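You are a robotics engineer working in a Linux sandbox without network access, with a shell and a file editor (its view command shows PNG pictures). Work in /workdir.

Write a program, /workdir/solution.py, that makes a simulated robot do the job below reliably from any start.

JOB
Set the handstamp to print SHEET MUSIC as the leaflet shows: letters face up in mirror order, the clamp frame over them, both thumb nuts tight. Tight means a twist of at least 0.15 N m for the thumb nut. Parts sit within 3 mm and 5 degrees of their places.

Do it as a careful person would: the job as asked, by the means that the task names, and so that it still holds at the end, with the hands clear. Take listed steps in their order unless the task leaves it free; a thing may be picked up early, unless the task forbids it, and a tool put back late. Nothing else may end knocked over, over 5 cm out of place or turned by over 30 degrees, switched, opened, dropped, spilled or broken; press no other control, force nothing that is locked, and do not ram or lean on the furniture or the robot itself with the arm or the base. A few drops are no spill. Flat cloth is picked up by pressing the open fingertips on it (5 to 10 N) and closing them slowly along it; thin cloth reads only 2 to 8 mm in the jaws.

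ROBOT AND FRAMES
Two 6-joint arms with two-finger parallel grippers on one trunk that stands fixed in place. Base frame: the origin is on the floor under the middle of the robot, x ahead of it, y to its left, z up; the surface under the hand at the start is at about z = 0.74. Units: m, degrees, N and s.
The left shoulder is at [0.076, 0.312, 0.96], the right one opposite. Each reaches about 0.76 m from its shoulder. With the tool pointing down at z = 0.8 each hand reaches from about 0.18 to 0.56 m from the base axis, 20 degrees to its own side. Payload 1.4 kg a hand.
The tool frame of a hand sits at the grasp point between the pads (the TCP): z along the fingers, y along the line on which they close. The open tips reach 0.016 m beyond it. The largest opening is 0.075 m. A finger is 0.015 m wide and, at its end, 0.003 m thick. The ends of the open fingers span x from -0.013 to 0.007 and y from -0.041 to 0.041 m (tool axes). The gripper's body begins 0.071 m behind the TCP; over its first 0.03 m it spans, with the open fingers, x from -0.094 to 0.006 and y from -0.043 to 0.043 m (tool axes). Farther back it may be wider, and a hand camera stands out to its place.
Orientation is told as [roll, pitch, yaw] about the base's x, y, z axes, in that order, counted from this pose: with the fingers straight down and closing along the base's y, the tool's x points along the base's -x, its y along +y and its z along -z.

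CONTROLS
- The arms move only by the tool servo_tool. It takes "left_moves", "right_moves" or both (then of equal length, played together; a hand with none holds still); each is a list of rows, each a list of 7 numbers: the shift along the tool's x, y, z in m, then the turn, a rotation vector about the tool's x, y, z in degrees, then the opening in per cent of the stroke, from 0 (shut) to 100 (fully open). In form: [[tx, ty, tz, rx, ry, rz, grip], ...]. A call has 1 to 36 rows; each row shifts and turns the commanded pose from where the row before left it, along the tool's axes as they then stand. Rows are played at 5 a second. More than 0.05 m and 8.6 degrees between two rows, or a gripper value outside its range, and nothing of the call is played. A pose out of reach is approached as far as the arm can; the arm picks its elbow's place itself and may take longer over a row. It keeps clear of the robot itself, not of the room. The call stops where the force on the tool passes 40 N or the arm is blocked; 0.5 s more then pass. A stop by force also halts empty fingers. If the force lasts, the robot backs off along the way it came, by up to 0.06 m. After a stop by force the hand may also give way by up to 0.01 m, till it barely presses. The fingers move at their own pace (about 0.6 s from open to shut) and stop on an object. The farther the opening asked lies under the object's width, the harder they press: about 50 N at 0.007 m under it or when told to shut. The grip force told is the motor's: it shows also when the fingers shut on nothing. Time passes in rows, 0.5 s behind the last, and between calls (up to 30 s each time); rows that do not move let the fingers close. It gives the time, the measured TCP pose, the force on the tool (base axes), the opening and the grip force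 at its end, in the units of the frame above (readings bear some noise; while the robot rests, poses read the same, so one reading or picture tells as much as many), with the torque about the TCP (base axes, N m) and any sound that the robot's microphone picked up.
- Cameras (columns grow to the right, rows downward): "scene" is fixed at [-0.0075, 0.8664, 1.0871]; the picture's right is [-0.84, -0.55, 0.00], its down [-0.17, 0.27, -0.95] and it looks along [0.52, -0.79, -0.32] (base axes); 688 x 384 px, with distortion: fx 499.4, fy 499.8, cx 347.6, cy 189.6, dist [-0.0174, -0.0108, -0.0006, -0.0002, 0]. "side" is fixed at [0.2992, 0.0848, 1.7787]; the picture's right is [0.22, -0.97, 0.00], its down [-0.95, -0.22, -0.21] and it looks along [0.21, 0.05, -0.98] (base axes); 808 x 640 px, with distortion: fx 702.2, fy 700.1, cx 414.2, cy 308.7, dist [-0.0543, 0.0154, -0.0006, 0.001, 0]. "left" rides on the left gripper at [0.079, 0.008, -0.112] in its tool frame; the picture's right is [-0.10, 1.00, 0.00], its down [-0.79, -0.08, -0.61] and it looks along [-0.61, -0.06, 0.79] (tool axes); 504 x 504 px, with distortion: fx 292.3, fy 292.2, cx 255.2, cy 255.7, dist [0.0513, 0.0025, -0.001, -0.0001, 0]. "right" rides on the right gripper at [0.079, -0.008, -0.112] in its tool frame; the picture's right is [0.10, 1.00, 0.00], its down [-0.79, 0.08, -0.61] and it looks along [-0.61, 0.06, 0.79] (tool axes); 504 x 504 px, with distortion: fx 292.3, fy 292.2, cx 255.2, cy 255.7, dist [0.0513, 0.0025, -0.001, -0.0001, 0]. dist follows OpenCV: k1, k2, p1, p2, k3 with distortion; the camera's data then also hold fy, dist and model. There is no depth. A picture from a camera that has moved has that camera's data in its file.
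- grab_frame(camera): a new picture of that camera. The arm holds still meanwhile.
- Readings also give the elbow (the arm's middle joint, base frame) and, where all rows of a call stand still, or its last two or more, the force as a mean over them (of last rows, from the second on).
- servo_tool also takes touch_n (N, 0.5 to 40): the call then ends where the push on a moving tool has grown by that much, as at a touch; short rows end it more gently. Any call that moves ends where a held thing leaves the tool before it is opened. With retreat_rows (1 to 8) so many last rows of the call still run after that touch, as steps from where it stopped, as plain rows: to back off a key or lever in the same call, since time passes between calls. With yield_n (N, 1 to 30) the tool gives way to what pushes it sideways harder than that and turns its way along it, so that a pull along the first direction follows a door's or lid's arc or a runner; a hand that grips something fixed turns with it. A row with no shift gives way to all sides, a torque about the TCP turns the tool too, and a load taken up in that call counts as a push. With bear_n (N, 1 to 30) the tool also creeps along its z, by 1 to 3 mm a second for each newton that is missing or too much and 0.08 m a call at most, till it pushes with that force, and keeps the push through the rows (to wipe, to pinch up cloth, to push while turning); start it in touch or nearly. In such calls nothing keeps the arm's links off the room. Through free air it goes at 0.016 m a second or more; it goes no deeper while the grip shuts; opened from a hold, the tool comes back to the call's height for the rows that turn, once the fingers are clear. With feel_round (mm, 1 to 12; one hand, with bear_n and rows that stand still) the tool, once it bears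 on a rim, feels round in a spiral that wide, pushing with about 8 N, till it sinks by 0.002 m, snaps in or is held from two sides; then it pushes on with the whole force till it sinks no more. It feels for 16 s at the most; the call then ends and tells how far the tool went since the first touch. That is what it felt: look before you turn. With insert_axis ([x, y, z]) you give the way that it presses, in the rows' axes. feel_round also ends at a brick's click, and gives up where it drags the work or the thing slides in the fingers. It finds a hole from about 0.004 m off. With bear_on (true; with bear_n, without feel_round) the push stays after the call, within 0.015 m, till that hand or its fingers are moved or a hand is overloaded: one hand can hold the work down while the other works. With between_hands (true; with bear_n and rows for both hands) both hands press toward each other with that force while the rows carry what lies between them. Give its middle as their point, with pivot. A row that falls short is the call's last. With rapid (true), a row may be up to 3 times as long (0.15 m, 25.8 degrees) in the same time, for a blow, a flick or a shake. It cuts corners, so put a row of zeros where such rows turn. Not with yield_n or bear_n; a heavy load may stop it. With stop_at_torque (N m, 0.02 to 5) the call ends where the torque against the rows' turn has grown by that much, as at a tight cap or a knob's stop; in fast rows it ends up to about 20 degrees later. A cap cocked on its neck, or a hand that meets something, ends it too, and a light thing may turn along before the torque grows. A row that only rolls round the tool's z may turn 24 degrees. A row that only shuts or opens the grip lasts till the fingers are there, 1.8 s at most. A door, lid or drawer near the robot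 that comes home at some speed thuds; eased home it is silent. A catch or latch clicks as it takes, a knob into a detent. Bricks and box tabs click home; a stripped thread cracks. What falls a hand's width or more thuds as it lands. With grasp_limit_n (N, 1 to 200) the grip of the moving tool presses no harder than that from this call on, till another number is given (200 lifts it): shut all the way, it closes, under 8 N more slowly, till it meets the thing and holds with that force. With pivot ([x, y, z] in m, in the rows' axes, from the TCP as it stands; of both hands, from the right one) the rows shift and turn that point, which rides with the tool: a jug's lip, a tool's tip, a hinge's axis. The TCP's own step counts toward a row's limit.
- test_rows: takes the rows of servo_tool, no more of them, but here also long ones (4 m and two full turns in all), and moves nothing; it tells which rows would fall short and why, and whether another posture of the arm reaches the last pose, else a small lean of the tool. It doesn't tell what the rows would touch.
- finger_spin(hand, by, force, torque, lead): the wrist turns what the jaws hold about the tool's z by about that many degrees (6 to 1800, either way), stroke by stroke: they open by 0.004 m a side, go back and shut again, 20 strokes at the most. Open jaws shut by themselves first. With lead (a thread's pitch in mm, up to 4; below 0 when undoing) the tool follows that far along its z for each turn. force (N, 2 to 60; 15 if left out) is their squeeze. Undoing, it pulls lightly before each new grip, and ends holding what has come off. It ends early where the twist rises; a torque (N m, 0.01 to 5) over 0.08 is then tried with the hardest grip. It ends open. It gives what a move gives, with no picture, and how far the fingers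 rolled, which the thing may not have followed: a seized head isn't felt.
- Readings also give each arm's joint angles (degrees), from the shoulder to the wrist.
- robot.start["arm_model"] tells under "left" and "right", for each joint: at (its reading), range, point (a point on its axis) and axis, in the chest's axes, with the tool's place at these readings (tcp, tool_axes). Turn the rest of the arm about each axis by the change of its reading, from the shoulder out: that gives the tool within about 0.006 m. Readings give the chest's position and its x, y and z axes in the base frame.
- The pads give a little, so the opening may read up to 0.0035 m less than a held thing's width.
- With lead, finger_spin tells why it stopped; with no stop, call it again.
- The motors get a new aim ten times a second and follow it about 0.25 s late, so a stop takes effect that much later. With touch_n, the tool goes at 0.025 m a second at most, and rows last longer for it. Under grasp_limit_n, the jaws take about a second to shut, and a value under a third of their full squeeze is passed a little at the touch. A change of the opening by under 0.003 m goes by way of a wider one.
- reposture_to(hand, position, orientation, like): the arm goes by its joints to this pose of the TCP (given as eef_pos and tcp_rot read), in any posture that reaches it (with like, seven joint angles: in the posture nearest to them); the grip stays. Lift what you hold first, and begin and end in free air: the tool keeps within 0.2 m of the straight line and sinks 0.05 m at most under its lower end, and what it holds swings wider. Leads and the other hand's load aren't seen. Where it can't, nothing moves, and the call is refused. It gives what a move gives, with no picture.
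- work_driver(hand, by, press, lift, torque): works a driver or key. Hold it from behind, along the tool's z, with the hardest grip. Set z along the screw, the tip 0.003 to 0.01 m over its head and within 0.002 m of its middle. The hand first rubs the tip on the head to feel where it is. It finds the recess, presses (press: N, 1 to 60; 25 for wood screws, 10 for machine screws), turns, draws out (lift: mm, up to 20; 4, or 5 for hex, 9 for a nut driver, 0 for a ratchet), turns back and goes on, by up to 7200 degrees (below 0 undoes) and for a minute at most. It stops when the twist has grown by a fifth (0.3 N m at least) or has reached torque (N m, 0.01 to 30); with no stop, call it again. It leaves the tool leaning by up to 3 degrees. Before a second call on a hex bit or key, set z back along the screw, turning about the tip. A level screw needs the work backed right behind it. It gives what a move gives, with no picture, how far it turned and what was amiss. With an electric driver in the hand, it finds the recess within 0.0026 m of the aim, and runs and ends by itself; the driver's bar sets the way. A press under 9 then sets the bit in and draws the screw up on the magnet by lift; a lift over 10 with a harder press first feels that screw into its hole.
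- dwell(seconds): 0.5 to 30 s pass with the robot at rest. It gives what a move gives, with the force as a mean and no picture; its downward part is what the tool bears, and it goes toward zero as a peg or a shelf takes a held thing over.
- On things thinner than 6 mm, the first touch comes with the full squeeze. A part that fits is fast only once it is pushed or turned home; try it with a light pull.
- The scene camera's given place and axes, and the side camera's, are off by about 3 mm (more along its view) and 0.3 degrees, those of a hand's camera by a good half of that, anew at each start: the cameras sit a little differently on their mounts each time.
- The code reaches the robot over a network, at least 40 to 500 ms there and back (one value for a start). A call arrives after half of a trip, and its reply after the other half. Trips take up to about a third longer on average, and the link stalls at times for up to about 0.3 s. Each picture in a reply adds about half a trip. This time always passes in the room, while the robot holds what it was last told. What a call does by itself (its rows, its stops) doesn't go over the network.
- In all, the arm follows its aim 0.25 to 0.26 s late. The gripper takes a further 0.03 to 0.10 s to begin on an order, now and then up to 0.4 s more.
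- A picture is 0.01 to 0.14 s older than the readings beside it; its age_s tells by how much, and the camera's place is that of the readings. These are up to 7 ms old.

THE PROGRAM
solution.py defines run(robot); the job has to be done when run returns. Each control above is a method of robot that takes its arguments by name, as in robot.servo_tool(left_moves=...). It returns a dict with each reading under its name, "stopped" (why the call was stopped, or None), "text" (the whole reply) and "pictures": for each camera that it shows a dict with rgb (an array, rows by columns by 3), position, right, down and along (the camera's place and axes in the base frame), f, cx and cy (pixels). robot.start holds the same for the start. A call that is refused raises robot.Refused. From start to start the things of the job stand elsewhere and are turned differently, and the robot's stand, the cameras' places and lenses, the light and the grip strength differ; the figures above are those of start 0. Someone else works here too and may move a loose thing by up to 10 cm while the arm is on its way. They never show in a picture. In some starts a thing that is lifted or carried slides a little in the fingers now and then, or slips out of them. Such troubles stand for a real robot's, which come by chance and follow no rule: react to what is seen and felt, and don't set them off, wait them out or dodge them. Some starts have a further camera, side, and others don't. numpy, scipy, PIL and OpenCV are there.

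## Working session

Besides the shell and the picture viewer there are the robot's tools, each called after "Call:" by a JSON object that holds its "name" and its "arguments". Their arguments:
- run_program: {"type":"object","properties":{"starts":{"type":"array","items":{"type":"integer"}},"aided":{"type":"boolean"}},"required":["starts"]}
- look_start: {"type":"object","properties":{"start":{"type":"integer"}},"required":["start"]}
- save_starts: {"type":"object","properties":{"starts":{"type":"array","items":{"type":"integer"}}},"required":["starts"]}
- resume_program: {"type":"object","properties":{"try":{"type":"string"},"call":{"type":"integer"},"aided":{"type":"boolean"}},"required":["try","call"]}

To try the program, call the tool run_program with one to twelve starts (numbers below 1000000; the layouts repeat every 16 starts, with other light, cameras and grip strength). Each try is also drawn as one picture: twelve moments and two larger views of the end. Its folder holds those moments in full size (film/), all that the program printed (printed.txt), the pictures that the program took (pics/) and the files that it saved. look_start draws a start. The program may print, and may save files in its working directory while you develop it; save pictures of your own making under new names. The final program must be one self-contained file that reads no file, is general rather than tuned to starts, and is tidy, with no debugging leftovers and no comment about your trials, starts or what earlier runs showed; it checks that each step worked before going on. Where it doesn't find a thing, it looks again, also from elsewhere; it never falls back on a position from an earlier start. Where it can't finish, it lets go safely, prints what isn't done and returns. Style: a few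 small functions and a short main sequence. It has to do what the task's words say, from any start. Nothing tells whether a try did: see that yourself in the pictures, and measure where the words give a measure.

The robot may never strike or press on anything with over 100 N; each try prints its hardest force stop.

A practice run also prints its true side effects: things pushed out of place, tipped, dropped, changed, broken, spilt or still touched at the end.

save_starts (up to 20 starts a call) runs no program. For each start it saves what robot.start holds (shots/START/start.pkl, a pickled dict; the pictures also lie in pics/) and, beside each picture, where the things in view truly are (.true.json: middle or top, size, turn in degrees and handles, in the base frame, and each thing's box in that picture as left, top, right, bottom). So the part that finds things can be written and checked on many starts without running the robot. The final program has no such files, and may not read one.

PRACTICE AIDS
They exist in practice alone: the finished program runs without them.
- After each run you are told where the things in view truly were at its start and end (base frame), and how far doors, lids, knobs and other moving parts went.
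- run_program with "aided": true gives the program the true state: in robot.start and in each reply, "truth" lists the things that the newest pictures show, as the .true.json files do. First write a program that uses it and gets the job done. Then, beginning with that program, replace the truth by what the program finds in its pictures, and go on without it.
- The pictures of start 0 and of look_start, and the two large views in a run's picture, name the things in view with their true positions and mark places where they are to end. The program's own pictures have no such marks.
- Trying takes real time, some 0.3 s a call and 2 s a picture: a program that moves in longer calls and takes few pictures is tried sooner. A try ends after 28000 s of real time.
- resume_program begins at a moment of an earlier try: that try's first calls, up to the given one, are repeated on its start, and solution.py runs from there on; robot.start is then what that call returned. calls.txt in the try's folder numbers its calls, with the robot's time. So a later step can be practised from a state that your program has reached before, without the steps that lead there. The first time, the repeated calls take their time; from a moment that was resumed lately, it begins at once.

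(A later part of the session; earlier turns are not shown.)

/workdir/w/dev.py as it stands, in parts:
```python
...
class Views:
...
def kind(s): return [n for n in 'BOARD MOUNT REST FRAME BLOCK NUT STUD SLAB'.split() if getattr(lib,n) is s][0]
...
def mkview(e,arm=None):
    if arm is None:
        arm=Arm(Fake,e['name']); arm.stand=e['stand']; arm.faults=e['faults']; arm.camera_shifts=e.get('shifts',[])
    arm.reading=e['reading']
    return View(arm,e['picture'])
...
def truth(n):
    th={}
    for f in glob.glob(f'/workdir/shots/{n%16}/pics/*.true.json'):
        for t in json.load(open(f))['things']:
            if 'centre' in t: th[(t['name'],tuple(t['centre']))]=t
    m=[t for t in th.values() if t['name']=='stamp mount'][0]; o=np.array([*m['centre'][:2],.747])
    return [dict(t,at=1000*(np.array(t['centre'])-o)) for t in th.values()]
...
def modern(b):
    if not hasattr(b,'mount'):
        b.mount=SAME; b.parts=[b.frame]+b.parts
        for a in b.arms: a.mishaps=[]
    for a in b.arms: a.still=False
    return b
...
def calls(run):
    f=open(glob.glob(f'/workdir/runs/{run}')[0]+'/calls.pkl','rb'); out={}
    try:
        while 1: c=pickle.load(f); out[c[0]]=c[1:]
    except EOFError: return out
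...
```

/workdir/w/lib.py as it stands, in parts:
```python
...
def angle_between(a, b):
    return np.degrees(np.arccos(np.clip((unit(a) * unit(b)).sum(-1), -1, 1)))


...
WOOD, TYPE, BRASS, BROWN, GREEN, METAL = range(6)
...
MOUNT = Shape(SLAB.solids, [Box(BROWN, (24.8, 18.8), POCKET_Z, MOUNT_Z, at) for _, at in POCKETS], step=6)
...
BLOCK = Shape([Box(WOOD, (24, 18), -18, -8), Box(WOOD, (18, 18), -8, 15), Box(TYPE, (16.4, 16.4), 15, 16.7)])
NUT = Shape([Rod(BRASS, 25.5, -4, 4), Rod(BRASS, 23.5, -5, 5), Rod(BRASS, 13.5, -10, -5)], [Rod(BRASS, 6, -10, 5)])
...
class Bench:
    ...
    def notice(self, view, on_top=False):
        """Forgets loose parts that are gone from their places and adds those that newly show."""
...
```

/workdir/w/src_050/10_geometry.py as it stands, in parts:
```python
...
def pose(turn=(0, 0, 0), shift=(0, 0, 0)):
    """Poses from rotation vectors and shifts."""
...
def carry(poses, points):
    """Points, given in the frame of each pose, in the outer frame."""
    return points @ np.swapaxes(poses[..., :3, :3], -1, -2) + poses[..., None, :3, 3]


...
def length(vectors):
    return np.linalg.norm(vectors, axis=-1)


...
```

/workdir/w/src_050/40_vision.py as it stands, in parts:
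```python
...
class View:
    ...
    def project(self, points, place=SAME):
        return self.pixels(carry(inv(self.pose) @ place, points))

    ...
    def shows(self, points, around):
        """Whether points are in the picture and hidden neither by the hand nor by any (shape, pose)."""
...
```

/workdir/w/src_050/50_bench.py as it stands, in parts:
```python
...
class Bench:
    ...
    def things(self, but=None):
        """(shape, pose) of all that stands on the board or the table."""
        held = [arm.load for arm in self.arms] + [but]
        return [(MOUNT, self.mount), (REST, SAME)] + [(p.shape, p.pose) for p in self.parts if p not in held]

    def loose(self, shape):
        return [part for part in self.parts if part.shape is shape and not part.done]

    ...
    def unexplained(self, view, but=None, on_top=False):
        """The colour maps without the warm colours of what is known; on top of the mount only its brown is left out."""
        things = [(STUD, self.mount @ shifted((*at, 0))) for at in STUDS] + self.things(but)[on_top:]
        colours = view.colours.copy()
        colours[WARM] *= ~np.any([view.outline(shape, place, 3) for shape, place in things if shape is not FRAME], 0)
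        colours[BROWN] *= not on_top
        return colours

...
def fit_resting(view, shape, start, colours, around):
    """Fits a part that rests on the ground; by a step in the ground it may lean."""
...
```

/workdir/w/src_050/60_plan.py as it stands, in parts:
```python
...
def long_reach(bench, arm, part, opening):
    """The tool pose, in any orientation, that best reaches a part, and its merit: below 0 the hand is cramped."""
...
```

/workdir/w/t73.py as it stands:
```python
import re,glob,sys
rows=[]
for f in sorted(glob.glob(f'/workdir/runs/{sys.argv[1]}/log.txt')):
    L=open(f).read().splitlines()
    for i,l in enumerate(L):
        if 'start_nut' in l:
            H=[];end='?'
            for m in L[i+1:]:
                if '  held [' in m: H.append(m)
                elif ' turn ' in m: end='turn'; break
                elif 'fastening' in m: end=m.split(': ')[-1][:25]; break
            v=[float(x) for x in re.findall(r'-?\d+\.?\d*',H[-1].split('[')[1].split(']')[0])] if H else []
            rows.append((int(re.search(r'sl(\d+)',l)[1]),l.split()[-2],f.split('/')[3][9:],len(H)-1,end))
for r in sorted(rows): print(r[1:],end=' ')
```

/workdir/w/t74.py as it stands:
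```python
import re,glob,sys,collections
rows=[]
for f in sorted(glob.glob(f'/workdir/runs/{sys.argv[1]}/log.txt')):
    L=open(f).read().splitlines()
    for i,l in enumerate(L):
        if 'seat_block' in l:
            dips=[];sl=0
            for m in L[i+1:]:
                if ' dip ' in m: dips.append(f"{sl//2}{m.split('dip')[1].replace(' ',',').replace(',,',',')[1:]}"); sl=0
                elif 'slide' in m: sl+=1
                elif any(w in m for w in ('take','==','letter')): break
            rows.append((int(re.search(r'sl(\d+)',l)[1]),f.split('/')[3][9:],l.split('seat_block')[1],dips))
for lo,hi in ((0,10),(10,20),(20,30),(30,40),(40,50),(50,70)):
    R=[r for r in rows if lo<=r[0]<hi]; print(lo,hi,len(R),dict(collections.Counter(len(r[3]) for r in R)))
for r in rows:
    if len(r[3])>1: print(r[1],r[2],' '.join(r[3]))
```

View /workdir/w/a.png

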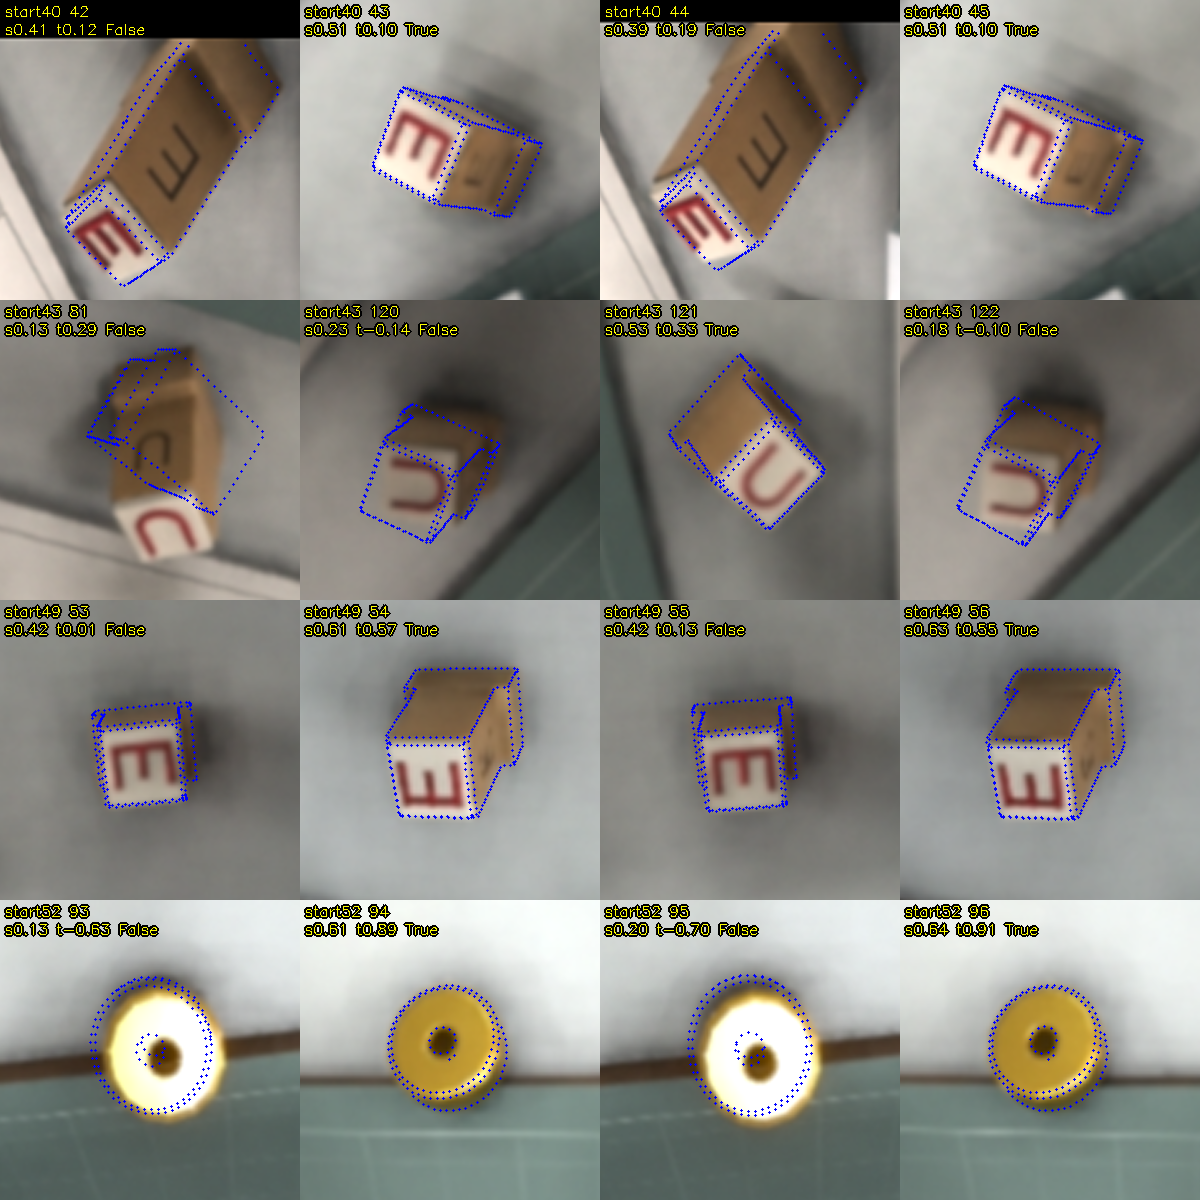

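```bash
cd /workdir/w; cat > t83.py <<'E'
from dev import *
for run,ks,at in [('050_start40',(42,43),(176,-57,12)),('050_start43',(120,121),(176,-164,10)),('050_start49',(53,54,55),(-156,-36,11)),('050_start52',(93,94),(-102,285,4))]:
    V=Views(run)
    for k in ks:
        e=V[k]; v=mkview(e); b=modern(e['bench']); v.mount=b.mount
        p=min(b.parts,key=lambda p:length(p.at-at)); around=b.things(p); col=b.unexplained(v,p,True)
        P=fit_resting(v,p.shape,p.pose,col,around).pose; S=p.shape
        pts=carry(P,S.patch); vis=((S.normal@P[:3,:3].T)*(v.pose[:3,3]-pts)).sum(1)>0
        u=v.project(pts).round().astype(int).clip(0,503); rgb=v.rgb[u[:,1],u[:,0]]
        red,blue=(np.log((rgb[:,k]+2)/(rgb[:,1]+2)) for k in (0,2)); hue=(np.degrees(np.arctan2(-blue,red))+90)%360-90; sat=np.hypot(red,blue)
        grey=e['picture']['rgb'][390:470,170:340].mean((0,1))
        print(run,k,'grey',grey.round(),end=' ')
        for c in set(S.colour):
            m=vis&(S.colour==c); print(f"| c{c} hue",np.percentile(hue[m],(20,50,80)).round(),'sat',np.percentile(sat[m],(20,50,80)).round(2),'val',np.median(rgb[m],0).round(),'%.2f'%v.colours[c,u[m,1],u[m,0]].mean(),end=' ')
        print()
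E
OMP_NUM_THREADS=1 python3 t83.py
```

```text
050_start40 42 grey [37. 44. 48.] | c0 hue [48. 51. 54.] sat [0.34 0.41 0.47] val [107.  80.  59.] -0.27 | c1 hue [ 6. 33. 50.] sat [0.13 0.19 0.5 ] val [154. 135. 122.] 0.33 
050_start40 43 grey [38. 44. 49.] | c0 hue [49. 52. 53.] sat [0.22 0.27 0.43] val [110.  88.  65.] -0.26 | c1 hue [19. 41. 52.] sat [0.12 0.16 0.23] val [190. 170. 154.] 0.09 
050_start43 120 grey [20. 23. 24.] | c0 hue [48. 51. 53.] sat [0.2  0.34 0.4 ] val [71. 56. 42.] -0.32 | c1 hue [22. 42. 52.] sat [0.12 0.17 0.31] val [119. 105.  93.] -0.08 
050_start43 121 grey [35. 38. 40.] | c0 hue [53. 54. 56.] sat [0.25 0.37 0.47] val [103.  84.  60.] 0.44 | c1 hue [27. 52. 55.] sat [0.14 0.16 0.23] val [166. 144. 130.] -0.17 
050_start49 53 grey [35. 35. 36.] | c0 hue [50. 52. 55.] sat [0.18 0.26 0.3 ] val [84. 72. 59.] -0.30 | c1 hue [22. 44. 57.] sat [0.12 0.18 0.27] val [134. 116. 102.] -0.05 
050_start49 54 grey [53. 52. 51.] | c0 hue [54. 56. 57.] sat [0.31 0.39 0.41] val [112.  88.  65.] 0.71 | c1 hue [16. 46. 58.] sat [0.08 0.13 0.2 ] val [178. 160. 150.] 0.21 
050_start49 55 grey [33. 34. 34.] | c0 hue [52. 54. 55.] sat [0.24 0.33 0.35] val [81. 67. 53.] 0.23 | c1 hue [18. 44. 61.] sat [0.12 0.18 0.31] val [137. 117. 104.] 0.02 
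050_start52 93 grey [48. 47. 45.] | c2 hue [ 69.  90. 107.] sat [0.03 0.19 0.47] val [190. 174. 128.] -0.63 
050_start52 94 grey [64. 63. 62.] | c2 hue [77. 78. 79.] sat [0.59 0.96 1.09] val [156. 126.  47.] 0.70 
```

```bash
cd /workdir/w; cat > t84.py <<'E'
from dev import *
def hs(v,S,P,around,c):
    pts=carry(P,S.patch); vis=(((S.normal@P[:3,:3].T)*(v.pose[:3,3]-pts)).sum(1)>0)&(S.colour==c); pts=pts[vis]; pts=pts[v.shows(pts,around)]
    if len(pts)<20: return None
    u=v.project(pts).round().astype(int).clip(0,503); rgb=v.rgb[u[:,1],u[:,0]]
    red,blue=(np.log((rgb[:,k]+2)/(rgb[:,1]+2)) for k in (0,2)); return np.median((np.degrees(np.arctan2(-blue,red))+90)%360-90),np.median(np.hypot(red,blue))
for d in sorted(glob.glob('/workdir/runs/0[45][08]_*'))[12:]:
    V=Views(d.split('/')[-1]); M=[];W=[]
    for k in range(14,min(len(V),70),4):
        e=V[k]; v=mkview(e); b=e['bench']
        M.append(hs(v,MOUNT,b.mount,[(p.shape,p.pose) for p in b.parts if p.done],BROWN))
        for p in b.loose(BLOCK):
            if p is not e['load'] and p.letter and length(p.at-v.pose[:3,3])<260 and not e['load']: W.append(hs(v,BLOCK,p.pose,[],WOOD))
    M=np.array([m for m in M if m]); W=np.array([w for w in W if w and w[1]>0.2])
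    print(d[-7:],'mount hue',np.percentile(M[:,0],(0,50,100)).round(),'sat',np.median(M[:,1]).round(2),'wood',len(W) and np.percentile(W[:,0],(0,50,100)).round(),len(W) and np.median(W[:,1]).round(2))
E
OMP_NUM_THREADS=1 python3 t84.py
```

```text
start25 mount hue [35. 42. 48.] sat 0.37 wood 0 0
start26 mount hue [ 38.  42. 162.] sat 0.34 wood [53. 54. 55.] 0.39
start27 mount hue [32. 41. 45.] sat 0.33 wood [56. 56. 56.] 0.41
start28 mount hue [37. 40. 46.] sat 0.34 wood 0 0
start29 mount hue [32. 39. 48.] sat 0.29 wood [55. 57. 60.] 0.34
start30 mount hue [32. 42. 44.] sat 0.35 wood [56. 57. 58.] 0.37
start31 mount hue [35. 41. 45.] sat 0.34 wood [58. 58. 58.] 0.38
start32 mount hue [36. 40. 45.] sat 0.32 wood [57. 59. 61.] 0.43
start33 mount hue [41. 41. 50.] sat 0.38 wood [56. 59. 61.] 0.4
start34 mount hue [22. 42. 52.] sat 0.31 wood [56. 59. 60.] 0.39
start35 mount hue [36. 39. 46.] sat 0.31 wood [57. 57. 57.] 0.44
start36 mount hue [32. 39. 67.] sat 0.32 wood [53. 58. 60.] 0.42
start37 mount hue [34. 41. 44.] sat 0.4 wood [57. 57. 60.] 0.41
start38 mount hue [32. 41. 45.] sat 0.38 wood [61. 61. 61.] 0.4
start39 mount hue [24. 41. 56.] sat 0.3 wood 0 0
start40 mount hue [15. 33. 44.] sat 0.31 wood [51. 52. 63.] 0.39
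start42 mount hue [32. 44. 47.] sat 0.37 wood [56. 58. 59.] 0.4
start43 mount hue [30. 44. 47.] sat 0.37 wood [58. 58. 58.] 0.43
start44 mount hue [40. 41. 45.] sat 0.38 wood [57. 57. 58.] 0.32
start45 mount hue [40. 46. 48.] sat 0.43 wood [57. 60. 63.] 0.39
start46 mount hue [33. 42. 48.] sat 0.38 wood [55. 58. 59.] 0.39
start49 mount hue [34. 43. 47.] sat 0.37 wood [55. 57. 62.] 0.36
start50 mount hue [40. 44. 47.] sat 0.39 wood [57. 58. 60.] 0.43
start52 mount hue [38. 43. 44.] sat 0.36 wood [53. 56. 61.] 0.39
```

```bash
cd /workdir; for n in 38 39 42 45; do echo == $n; grep -B3 -A3 "did not get hold" runs/050_start$n/log.txt | cut -c1-170; done; echo == 46; grep -B3 -A3 STOP runs/050_start46/log.txt | cut -c1-200; cd w; python3 t73.py '050_*'; echo; python3 t74.py '050_*' | cut -c1-150; grep -h HEIGHT ../runs/050_*/log.txt | awk '{printf $5" "$6", "}'
```

```text
== 38
c240 v51 928s set_down [-190.  -60.    2.] up0.00 sl5c sk0 
c250 v52 964s take right BLOCK None [-137. -148.    0.] up0.00 sl15b sk-0 
c255 v53 984s   short [-0.4  1.  -0.2] [-4.6 -2.3  1.1] dq [-0.  -0.4  1.1  0.4 -0.2  0.1] F [-3.4 -1.8  1.1]
c260 v53 992s setting the letter E: the fingers did not get hold of it
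c261 v53 1002s fetch BLOCK None [ 81. 404.   1.] up-0.00 
c261 v53 1003s take left BLOCK None [ 81. 404.   1.] up-0.00 sl26c sk0 
c269 v54 1029s   short [-0.1  0.5  0.2] [-2.  -0.6 -6.1] dq [-0.   0.4  0.5 -0.4  0.1  0.1] F [1.4 0.8 0.9]
== 39
c372 v74 1291s   held [ 55.8  85.8  86.1 202.7 243.   73.6] mount [ 0.  -1.  -1.9  0. ] - op 17.4
c372 v74 1291s set_down [-150. -140.    2.] up0.00 sl39c sk0 
c381 v75 1329s take right BLOCK None [-150. -138.    1.] up0.01 sl20b sk-0 
c392 v76 1361s setting the letter I: the fingers did not get hold of it
c393 v76 1362s search [-152. -148.    0.] 
c398 v77 1384s take left BLOCK None [-144.  -43.    3.] up-0.00 sl30b sk-0 
c403 v78 1402s   short [ 0.5  0.2 -0.2] [-1.5  3.8 -3.7] dq [-0.   0.3  0.9 -0.7  0.2 -0.2] F [-1.2  1.8 -0.2]
== 42
fastening the left nut | n[ -80 -262] n[ -7 383]
c546 v99 2316s take left NUT None [ -7. 383.   3.] up1.00 sl0b sk-0 
c554 v100 2342s STOP stopped in row 9 (left hand): the held thing left the tool; the commanded pose is now the measured one
c555 v100 2344s fastening the left nut: the fingers did not get hold of it
c556 v100 2347s take left NUT None [ -80. -262.   10.] up1.00 sl8b sk-8 
c566 v102 2378s   held [  -1.6   -1.1   59.9  -83.7 -252.9   69.5] mount [ 0.  -2.4 -3.5 -0.2] - op 25.4
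c566 v102 2378s start_nut sl6c sk-6 
== 45
c707 v121 2900s   short [ 0.7 -0.6  0.3] [1.6 4.3 4. ] dq [ 0.3 -0.2 -0.5 -0.4 -0.1  0.1] F [ 0.7  0.  -1.4]
c711 v122 2908s take left NUT None [-188.  -93.    3.] up1.00 sl0c sk-0 
c721 v123 2938s STOP stopped in row 10 (left hand): the held thing left the tool; the commanded pose is now the measured one
c721 v123 2938s fastening the right nut: the fingers did not get hold of it
c722 v123 2939s search [-191.  -92.    0.] 
c725 v124 2951s take right NUT None [-221.  -78.    5.] up0.07 sl9b sk-0 
c738 v126 2984s   held [  -9.4  -88.1   -9.3 -213.5  -79.5   76.9] mount [ 0.4 -5.7 -1.1 -0.8] - op 24.9
== 46
c875 v140 3518s turn 5 0.09 op 24.6 [ -3.  -86.2  50.3]
c883 v141 3568s turn 5 0.02 op 25.0 [ -3.6 -83.8  46.6]
c890 v142 3620s turn 5 0.07 op 24.9 [ -3.4 -85.5  48.7]
c891 v142 3623s STOP stopped in row 1 (left hand): the force on the tool passed its limit at 40 N (the readings are from after the 
c897 v143 3665s turn 5 0.04 op 24.3 [ -3.8 -85.4  48. ]
c904 v144 3711s turn 5 0.02 op 24.3 [ -3.6 -85.6  48.7]
c905 v144 3713s STOP stopped in row 1 (left hand): the force on the tool passed its limit at 40 N (the readings are from after the 
c911 v145 3750s turn 5 0.08 op 24.9 [ -3.6 -85.2  48.1]
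c919 v146 3799s turn 5 0.03 op 24.7 [ -3.7 -85.4  47.9]
c926 v147 3855s turn 5 0.02 op 24.0 [ -4.  -85.2  50.2]
('sl0b', '42', 1, 'turn') ('sl1b', '37', 1, 'turn') ('sl1c', '39', 2, 'turn') ('sl1c', '45', 1, 'turn') ('sl1c', '46', 2, 'turn') ('sl1c', '50', 1, 'turn') ('sl1c', '50', 1, 'turn') ('sl2b', '38', 1, 'turn') ('sl2b', '39', 2, 'turn') ('sl2c', '44', 1, 'turn') ('sl3b', '44', 1, 'turn') ('sl4c', '45', 1, 'turn') ('sl6c', '42', 2, 'turn') ('sl15b', '38', 1, 'turn') ('sl25b', '46', 1, 'turn') ('sl27b', '37', 3, 'turn') 
0 10 48 {1: 47, 2: 1}
10 20 16 {1: 15, 3: 1}
20 30 24 {1: 23, 3: 1}
30 40 7 {2: 2, 1: 5}
40 50 4 {1: 3, 3: 1}
50 70 3 {3: 1, 1: 2}
37  [-20. -43.  32.] side-1 zx0.03 sl34c sk1  4[-13.7,-7.6,,7.6] 1[,0.3,0.3,-4.4]
38  [-20.   0.  32.] side-1 zx0.02 sl62c sk-0  4[-14.3,-4.3,,6.8] 2[-11.1,-3.2,,4.5] 3[-6.7,-5.2,6.6]
44  [20.  0. 32.] side-1 zx0.01 sl44c sk-0  4[-8.3,-1.1,7.6] 4[-10.,,-1.1,,5.8] 3[-0.9,0.9,-1.3]
44  [-20.  22.  32.] side-1 zx-0.02 sl21c sk-1  4[-11.5,-1.6,,7.8] 4[-12.6,,0.8,,6.,] 1[-1.,,0.7,-1.5]
46  [-20. -43.  32.] side-1 zx0.01 sl17c sk1  4[-11.1,-11.,,7.9] 4[-16.8,,0.6,,5.9] 2[-1.5,-1.,-1.7]
50  [20. 43. 32.] side-1 zx0.00 sl4b sk-0  4[-12.4,-1.3,,7.1] 1[,0.3,2.9,-4.5]
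52  [20. 43. 32.] side-1 zx0.02 sl37c sk1  4[-9.5,-0.3,7.1] 5[-1.2,2.2,-3.8]
FRAME 26.1, NUT 39.2, NUT 39.1, FRAME 26.2, NUT 39.3, NUT 39.0, FRAME 26.6, NUT 40.0, NUT 39.8, FRAME 27.0, NUT 40.6, NUT 39.7, FRAME 26.3, NUT 40.8, NUT 39.7, FRAME 26.9, NUT 40.4, NUT 39.5, FRAME 26.9, NUT 40.0, NUT 39.2, FRAME 26.7, NUT 38.9, NUT 39.1, FRAME 26.6, 
```

```bash
cd /workdir
diff -r w/src w/src_050 && echo same; grep -h "force on the tool" runs/050_start46/log.txt | cut -c1-600 | head -2
```

```text
same
c891 v142 3623s STOP stopped in row 1 (left hand): the force on the tool passed its limit at 40 N (the readings are from after the 
c905 v144 3713s STOP stopped in row 1 (left hand): the force on the tool passed its limit at 40 N (the readings are from after the 
```

```bash
cd /workdir/w; cat > t85.py <<'E'
from dev import *
C=calls('050_start46')
for i in range(888,894):
    n,k,r,_=C[i]; print(i,n,{a:(len(b) if a.endswith('moves') else b) for a,b in k.items()},r.get('stopped'),r.get('left_ft_force'),r.get('left_moment'),r.get('left_opening'),r.get('left_joint angles'))
E
python3 t85.py | cut -c1-520
```

```text
888 servo_tool {'left_moves': 4} None [-1.1, 0.9, -1.2] [-0.03, 0.04, 0.0] 0.043 [35.3, 62.1, 0.0, 52.6, 46.5, 111.5, 47.1]
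889 servo_tool {'left_moves': 1, 'grasp_limit_n': 42} None [-2.6, 2.5, -0.8] [-0.08, 0.0, -0.03] 0.0249 [35.3, 62.2, 0.0, 52.9, 46.0, 111.9, 47.2]
890 servo_tool {'left_moves': 18, 'stop_at_torque': 0.2} None [-3.9, 0.5, 4.1] [-0.07, -0.12, 0.07] 0.0249 [27.0, 66.2, 0.0, 44.9, 54.0, 64.8, -53.4]
891 servo_tool {'left_moves': 1} stopped in row 1 (left hand): the force on the tool passed its limit at 40 N (the readings are from after the stop); the commanded pose is now the measured one [0.1, 0.5, 0.5] [-0.01, 0.0, 0.01] 0.0439 [27.0, 67.1, 0.0, 44.7, 54.7, 64.6, -53.7]
892 servo_tool {'left_moves': 20} None [-3.7, 3.9, -0.4] [-0.02, -0.01, -0.04] 0.0439 [35.5, 60.5, 0.0, 52.6, 45.2, 111.8, 46.9]
893 dwell {'seconds': 0.5} None [-3.3, 2.5, -0.5] [0.0, 0.02, -0.02] 0.0439 [35.5, 60.5, 0.0, 52.6, 45.2, 111.8, 46.9]
```

```bash
cd /workdir/w; cat > t86.py <<'E'
from dev import *
# survey views of whole runs: noticed parts against the truth
t0=time.time()
for n in map(int,sys.argv[2:]):
    V=Views(f'{sys.argv[1]}_start{n}'); T=[t for t in truth(n) if 'nut' in t['name'] or 'letter' in t['name']]; b=None
    for k in range(19,min(40,len(V))):
        e=V[k]
        if e['load'] or len(e['bench'].arms[1].sightings)<9 and k<20: 
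            if e['load']: break
        if e['call']>int([l for l in open(V.d+'/log.txt') if l.startswith('== step0')][0].split()[3]): break
        if b is None: b=modern(e['bench']); b.parts=b.parts[:1]
        v=mkview(e); v.mount=b.mount; b.notice(v)
    bad=[]; hit=set(); read=0
    for p in b.parts[1:]:
        i=min(range(len(T)),key=lambda i:length(T[i]['at']-p.at)); t=T[i]; d=length((t['at']-p.at)[:2]); tilt=angle_between(p.pose[:3,2],Z); hit.add(i) if d<15 else 0
        read+=bool(p.letter)
        if d>8 or abs(tilt-t['tilt'])>20 or (p.shape is NUT)!=('nut' in t['name']) or p.letter and p.letter!=t['name'][7].upper(): bad.append(f"{kind(p.shape)}{p.letter or ''}~{t['name'][:8]} {d:.0f}mm {tilt:.0f}/{t['tilt']}")
    print(n,'found',len(hit),'/',len(T),'read',read,bad,round(time.time()-t0),flush=True)
E
cp lib.py lib_old.py; OMP_NUM_THREADS=1 python3 t86.py 050 40 43 49 52 38 42
```

```text
40 found 12 / 12 read 7 ['NUT~thumb nu 3mm 23/0'] 12
43 found 11 / 12 read 4 ['NUT~thumb nu 1mm 33/0', 'BLOCK~letter u 6mm 146/0', 'BLOCK~letter s 9mm 126/0'] 27
49 found 11 / 12 read 9 [] 37
52 found 11 / 12 read 9 [] 49
38 found 12 / 12 read 7 [] 60
42 found 12 / 12 read 9 [] 72
```

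```bash
cd /workdir/w; wc -l src/*.py; cat src/40_vision.py
```

```text
   23 src/00_head.py
   66 src/10_geometry.py
  107 src/20_shapes.py
  194 src/30_arm.py
  224 src/40_vision.py
  466 src/50_bench.py
  240 src/60_plan.py
  317 src/70_handling.py
  125 src/80_job.py
 1762 total
# ------------------------------------------------------------------------------------------ vision

# For each colour, the range of its hue (0 red, 90 yellow) and of its saturation.
TINTS = np.array([(52, 70, 0.2, 0.8), (-18, 25, 0.16, 9), (65, 100, 0.5, 9), (20, 58, 0.07, 9),
                  (140, 195, 0.09, 0.4), (-999, 999, -9, 0.13)], np.float32)


class View:
    """A picture from a hand's camera, with the camera's pose and a map for each colour."""

    def __init__(self, arm, picture):
        self.arm, self.joints, self.lens = arm, arm.joints, {k: picture[k] for k in ("f", "fy", "cx", "cy", "dist")}
        self.pose = arm.tool @ arm.camera()
        rgb = picture["rgb"].astype(np.float32)
        grey = rgb[390:470, 170:340].mean((0, 1))           # the gripper's body
        self.rgb = cv2.GaussianBlur(rgb * grey[1] / grey, (0, 0), 0.6)
        red, blue = (np.log((self.rgb[..., k] + 2) / (self.rgb[..., 1] + 2)) for k in (0, 2))
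        hue, saturation = (np.degrees(np.arctan2(-blue, red)) + 90) % 360 - 90, np.hypot(red, blue)
        self.colours = np.clip([np.minimum(np.minimum(hue - a, b - hue) / 4, np.minimum(saturation - c, d - saturation) / 0.05)
                                for a, b, c, d in TINTS], -1, 1)
        self.colours[TYPE] = np.maximum(self.colours[TYPE], np.minimum(self.colours[METAL], 0.1))
        self.clear = self.beside_hand(arm)
        self.colours *= self.clear

    def beside_hand(self, arm):
        mask = np.ones(self.rgb.shape[:2], np.uint8)
        mask[338:] = 0
        for side in (1, -1):
            for piece in (FINGER[1:5], FINGER[[0, 1, 4, 5, 6, 7]]):
                points = [(x, side * (arm.opening / 2 + k * thick), z) for x, z, thick in piece for k in (0, 1)]
                pixels = self.pixels(carry(inv(arm.camera()), np.array(points)))
                cv2.fillConvexPoly(mask, cv2.convexHull(pixels.round().astype(np.int32)), 0)
        return cv2.erode(mask, np.ones((5, 5)), borderValue=0)

    def pixels(self, points):
        """Where points, given in the camera's frame, show."""
        flat = np.clip(points[..., :2] / np.maximum(points[..., 2:], 1), -2, 2)
        square = (flat ** 2).sum(-1, keepdims=True)
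        k1, k2, p1, p2, _ = self.lens["dist"]
        bent = flat * (1 + square * (k1 + square * k2) + 2 * flat @ [[p2], [p1]]) + square * (p2, p1)
        return bent * (self.lens["f"], self.lens["fy"]) + (self.lens["cx"], self.lens["cy"])

    def project(self, points, place=SAME):
        return self.pixels(carry(inv(self.pose) @ place, points))

    def point_at(self, pixel, height):
        """The point at this height that shows at a pixel."""
        matrix = np.array([[self.lens["f"], 0, self.lens["cx"]], [0, self.lens["fy"], self.lens["cy"]], Z])
        flat = cv2.undistortPoints(np.array([[pixel]], float), matrix, np.array(self.lens["dist"]))[0, 0]
        ray = self.pose[:3, :3] @ (*flat, 1)
        return self.pose[:3, 3] + ray * (height - self.pose[2, 3]) / min(ray[2], -0.05)

    def sees(self, pixels):
        index = np.clip(pixels.round().astype(int), 0, len(self.clear) - 1)
        return self.clear[index[..., 1], index[..., 0]] > 0

    def shows(self, points, around):
        """Whether points are in the picture and hidden neither by the hand nor by any (shape, pose)."""
        shown = self.sees(self.project(points))
        for shape, place in around:
            local, eye = carry(inv(place), points), (inv(place) @ self.pose)[:3, 3]
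            near = shown & (length(local) < shape.radius + 50)
            shown[near] = ~shape.hides(local[near], eye)
        return shown

    def outline(self, shape, place, margin=0):
        """The mask of a shape, widened by a margin in mm."""
        mask = np.zeros_like(self.clear)
        corners = grid((-1, 1), (-1, 1), (-1, 1))
        for solid in shape.solids:
            rim = np.array([row[0] for row in solid.edges(9)]) if isinstance(solid, Rod) else solid.middle + solid.half * corners
            points = carry(inv(self.pose) @ place, rim + margin * np.sign(rim - solid.middle))
            cv2.fillConvexPoly(mask, cv2.convexHull(self.pixels(points).round().astype(np.int32)), 1)
        return mask > 0

    def match(self, shape, places, colours):
        """For each pose, the area in pixels that shows the shape's colours, less the area that does not."""
        in_camera = inv(self.pose) @ places
        points = carry(in_camera, shape.patch)
        facing = -(shape.normal @ np.swapaxes(in_camera[..., :3, :3], -1, -2) * points).sum(-1)
        index = np.clip(self.pixels(points).round().astype(int), 0, len(self.clear) - 1)
        areas = np.maximum(facing, 0) / np.maximum(points[..., 2], 30) ** 3
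        return (areas * colours[shape.colour, index[..., 1], index[..., 0]]).sum(-1) * self.lens["f"] ** 2

    def find_edges(self, pixels, normals, reach):
        """The way along each normal to the nearest clear edge, and that edge's strength from 0 to 1."""
        steps = np.arange(-reach - 1, reach + 1.01, 0.5)
        profile = 0
        for aside in (-1, 0, 1):
            at = pixels[:, None] + steps[:, None] * normals[:, None] + aside * normals[:, None, ::-1] * (1, -1)
            profile = profile + cv2.remap(self.rgb, at.astype(np.float32), None, cv2.INTER_LINEAR) / 3
        slope = length(profile[:, 2:] - profile[:, :-2])
        before, peak, after = slope[:, :-2], slope[:, 1:-1], slope[:, 2:]
        merit = ((peak >= before) & (peak > after)) * np.minimum(peak, 25) * np.exp(-(steps[2:-2] / reach) ** 2)
        best = np.arange(len(pixels)), merit.argmax(1)
        between = (before - after)[best] / np.minimum((before - 2 * peak + after)[best], -1e-6) / 4
        return steps[2:-2][best[1]] + np.clip(between, -0.5, 0.5), np.clip((peak[best] - 3) / 10, 0, 1) * (merit[best] > 0)


@dataclass
class Fit:
    pose: np.ndarray
    change: np.ndarray      # from the starting pose, in units of the spread
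    support: float          # share of the edges that were found
    information: np.ndarray


def seek(view, shape, start, spread, colours=None, rounds=7):
    """The change of a pose, within about the spread (a 6 x 6 matrix), that fits the colours best."""
    colours = view.colours if colours is None else colours
    mean, scatter = np.zeros(6), np.eye(6)
    for _ in range(rounds):
        tries = np.vstack([mean, RANDOM.multivariate_normal(mean, scatter, 120)])
        scores = view.match(shape, nudged(start, tries @ spread.T), colours)
        order = np.argsort(0.003 * abs(scores.max()) * (tries ** 2).sum(1) - scores)
        mean, scatter = tries[order[:15]].mean(0), 0.8 * np.cov(tries[order[:15]].T) + 0.2 * scatter
    return mean, scores[0]


def fit_edges(view, edge, along, start, spread, change, reaches):
    """Draws points on edges to the edges in the picture, seeking less far each time."""
    place = nudged(start, spread @ change)
    for reach in reaches:
        pixels = view.project(edge, place)
        normals = unit(view.project(edge + 0.1 * along, place) - pixels)[:, ::-1] * (1, -1)
        offsets, strength = view.find_edges(pixels, normals, reach)
        slopes = ((view.project(edge, nudged(place, 0.01 * np.eye(6))) - pixels) * normals).sum(-1).T / 0.01
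        step = np.zeros(6)
        for _ in range(5):
            errors = offsets - slopes @ spread @ step
            weights = strength / (1 + (4 * errors / reach) ** 2)
            information = slopes.T * weights @ slopes
            step = np.linalg.solve(spread.T @ information @ spread + np.eye(6),
                                   spread.T @ slopes.T @ (weights * offsets) - change)
        change = change + step
        place = nudged(start, spread @ change)
    return Fit(place, change, np.mean(strength * np.exp(-(errors / 0.7) ** 2)), information)


def refine(view, pieces, start, spread, change=np.zeros(6), around=(), reaches=(4, 3, 2, 1.5)):
    """Fits the visible edges of pieces that move as one. They, and what may hide them, are lists of (shape, pose)."""
    edge = np.vstack([carry(at, shape.edge) for shape, at in pieces])
    along = np.vstack([shape.along @ at[:3, :3].T for shape, at in pieces])
    place = nudged(start, spread @ change)
    shown = view.shows(carry(place, edge), [(shape, place @ at) for shape, at in pieces] + list(around))
    if shown.sum() < 12:
        return Fit(place, change, 0, np.zeros((6, 6)))
    return fit_edges(view, edge[shown], along[shown], start, spread, change, reaches)


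def find_fingertips(view):
    """Where the camera sits on the hand, as a change of its drawn place; from the open fingers' outline."""
    corners = np.array([(7, 51.9, -30), (7, 44.5, -12.4), (7, 39.7, 14.5), (6.3, 37.3, 14.5), (-5.4, 37.5, 16), (-30, 38.5, -10)])
    pieces = [(a + (b - a) * t, unit(b - a)) for a, b, count in zip(corners, corners[1:], (10, 14, 3, 5, 14))
              for t in np.arange(1, count + 1) / (count + 1)]
    edge, along = np.moveaxis(np.vstack([pieces, np.multiply(pieces, (1, -1, 1))]), 1, 0)
    drawn = CAMERA_PLACE[view.arm.name]
    fit = fit_edges(view, edge, along, view.pose @ inv(drawn), spread_of([0.4] * 3 + [5] * 3), np.zeros(6), (10, 8, 5, 3, 2, 1.5))
    return twist(inv(drawn) @ inv(fit.pose) @ view.pose)


def arc(middle, radii, start, end):
    angles = np.radians(np.linspace(start, end, 12))
    return list(np.add(middle, np.stack([np.cos(angles), np.sin(angles)], 1) * radii))


# The strokes of the mirrored letters on a block's top, whose x runs to the letter's head.
GLYPHS = {"T": [[(6, -4.5), (6, 4.5)], [(6, 0), (-5.5, 0)]],
          "I": [[(6, -2), (6, 2)], [(6, 0), (-6, 0)], [(-6, -2), (-6, 2)]],
          "H": [[(5.7, 4.5), (-5.7, 4.5)], [(5.7, -4.5), (-5.7, -4.5)], [(0, 4.5), (0, -4.5)]],
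          "E": [[(6, 4), (6, -4.2), (-6, -4.2), (-6, 4)], [(0, -4.2), (0, 2.2)]],
          "M": [[(-5.7, 5), (5.7, 5), (-1.5, 0), (5.7, -5), (-5.7, -5)]],
          "U": [[(5.5, 4.5)] + arc((-1.5, 0), (4.5, 4.5), 90, 270) + [(5.5, -4.5)]],
          "C": [arc((0, 0), (6, 5.2), 140, 400)],
          "S": [arc((3, 0), (3, 4.3), 60, -170) + arc((-3, 0), (3, 4.3), 10, 240)]}
SYMMETRIC = "HIS"


def redness(rgb):
    return np.clip((rgb[..., 0] - 1.5 * rgb[..., 1] + 0.5 * rgb[..., 2]) / (rgb[..., 0] + 20), 0, 0.4)


def read_letter(view, place):
    """The letter on a block, the block's pose turned to the letter's head, and how sure the reading is."""
    ticks = np.arange(-40, 41) / 4
    rgb = cv2.remap(view.rgb, view.project(grid(ticks, ticks, (18,)), place).reshape(81, 81, 2).astype(np.float32),
                    None, cv2.INTER_LINEAR)
    red, scores = redness(rgb), []
    for letter, strokes in GLYPHS.items():
        glyph = np.zeros((65, 65), np.uint8)
        cv2.polylines(glyph, [np.round(np.fliplr(s) * 4 + 32).astype(np.int32) for s in strokes], False, 255, 8)
        glyph = cv2.GaussianBlur(glyph.astype(np.float32), (0, 0), 2)
        scores += [(cv2.matchTemplate(red, np.rot90(glyph, k).copy(), cv2.TM_CCOEFF_NORMED).max(), letter, 90 * k)
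                   for k in range(2 if letter in SYMMETRIC else 4)]
    (best, letter, turn), (second, _, _) = sorted(scores, reverse=True)[:2]
    return letter, place @ turned(Z, turn), min(best - 0.6, 2 * (best - second))


def shows_hub(view, place):
    """Whether the upper face of a nut bears the ring of its hub."""
    spokes = carry(turned(Z, np.arange(0, 360, 15)), grid(np.arange(5, 10, 0.5), (0,), (5,)))
    shade = np.log(cv2.remap(view.rgb[..., 1], view.project(spokes, place).astype(np.float32), None, cv2.INTER_LINEAR) + 10)
    return np.median(np.abs(shade[:, 4:] - 2 * shade[:, 2:-2] + shade[:, :-4]).max(1)) > 0.13


def find_type(view, mount, around):
    """The mount's pose that lays the strokes of the set letters on the red in the picture."""
    points = np.array([(*point + at, POCKET_Z + 36) for letter, at in POCKETS for stroke in GLYPHS[letter]
                       for a, b in zip(stroke, stroke[1:]) for point in np.linspace(a, b, int(length(np.subtract(a, b))) + 1)])
    points, ticks = carry(mount, points), np.arange(-24, 25) / 4
    points = points[view.shows(points, around)]
    if len(points) < 40:
        return mount
    shifts = grid(ticks, ticks, (0,))
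    red = cv2.GaussianBlur(redness(view.rgb), (0, 0), 1.2)
    scores = cv2.remap(red, view.project(points + shifts[:, None]).astype(np.float32), None, cv2.INTER_LINEAR).mean(1)
    return shifted(shifts[scores.argmax()]) @ mount


def spread_of(sizes, axes=np.eye(3)):
    """How far a pose may be off: three turns and three shifts along the given axes."""
    return np.kron(np.eye(2), axes) * sizes
```

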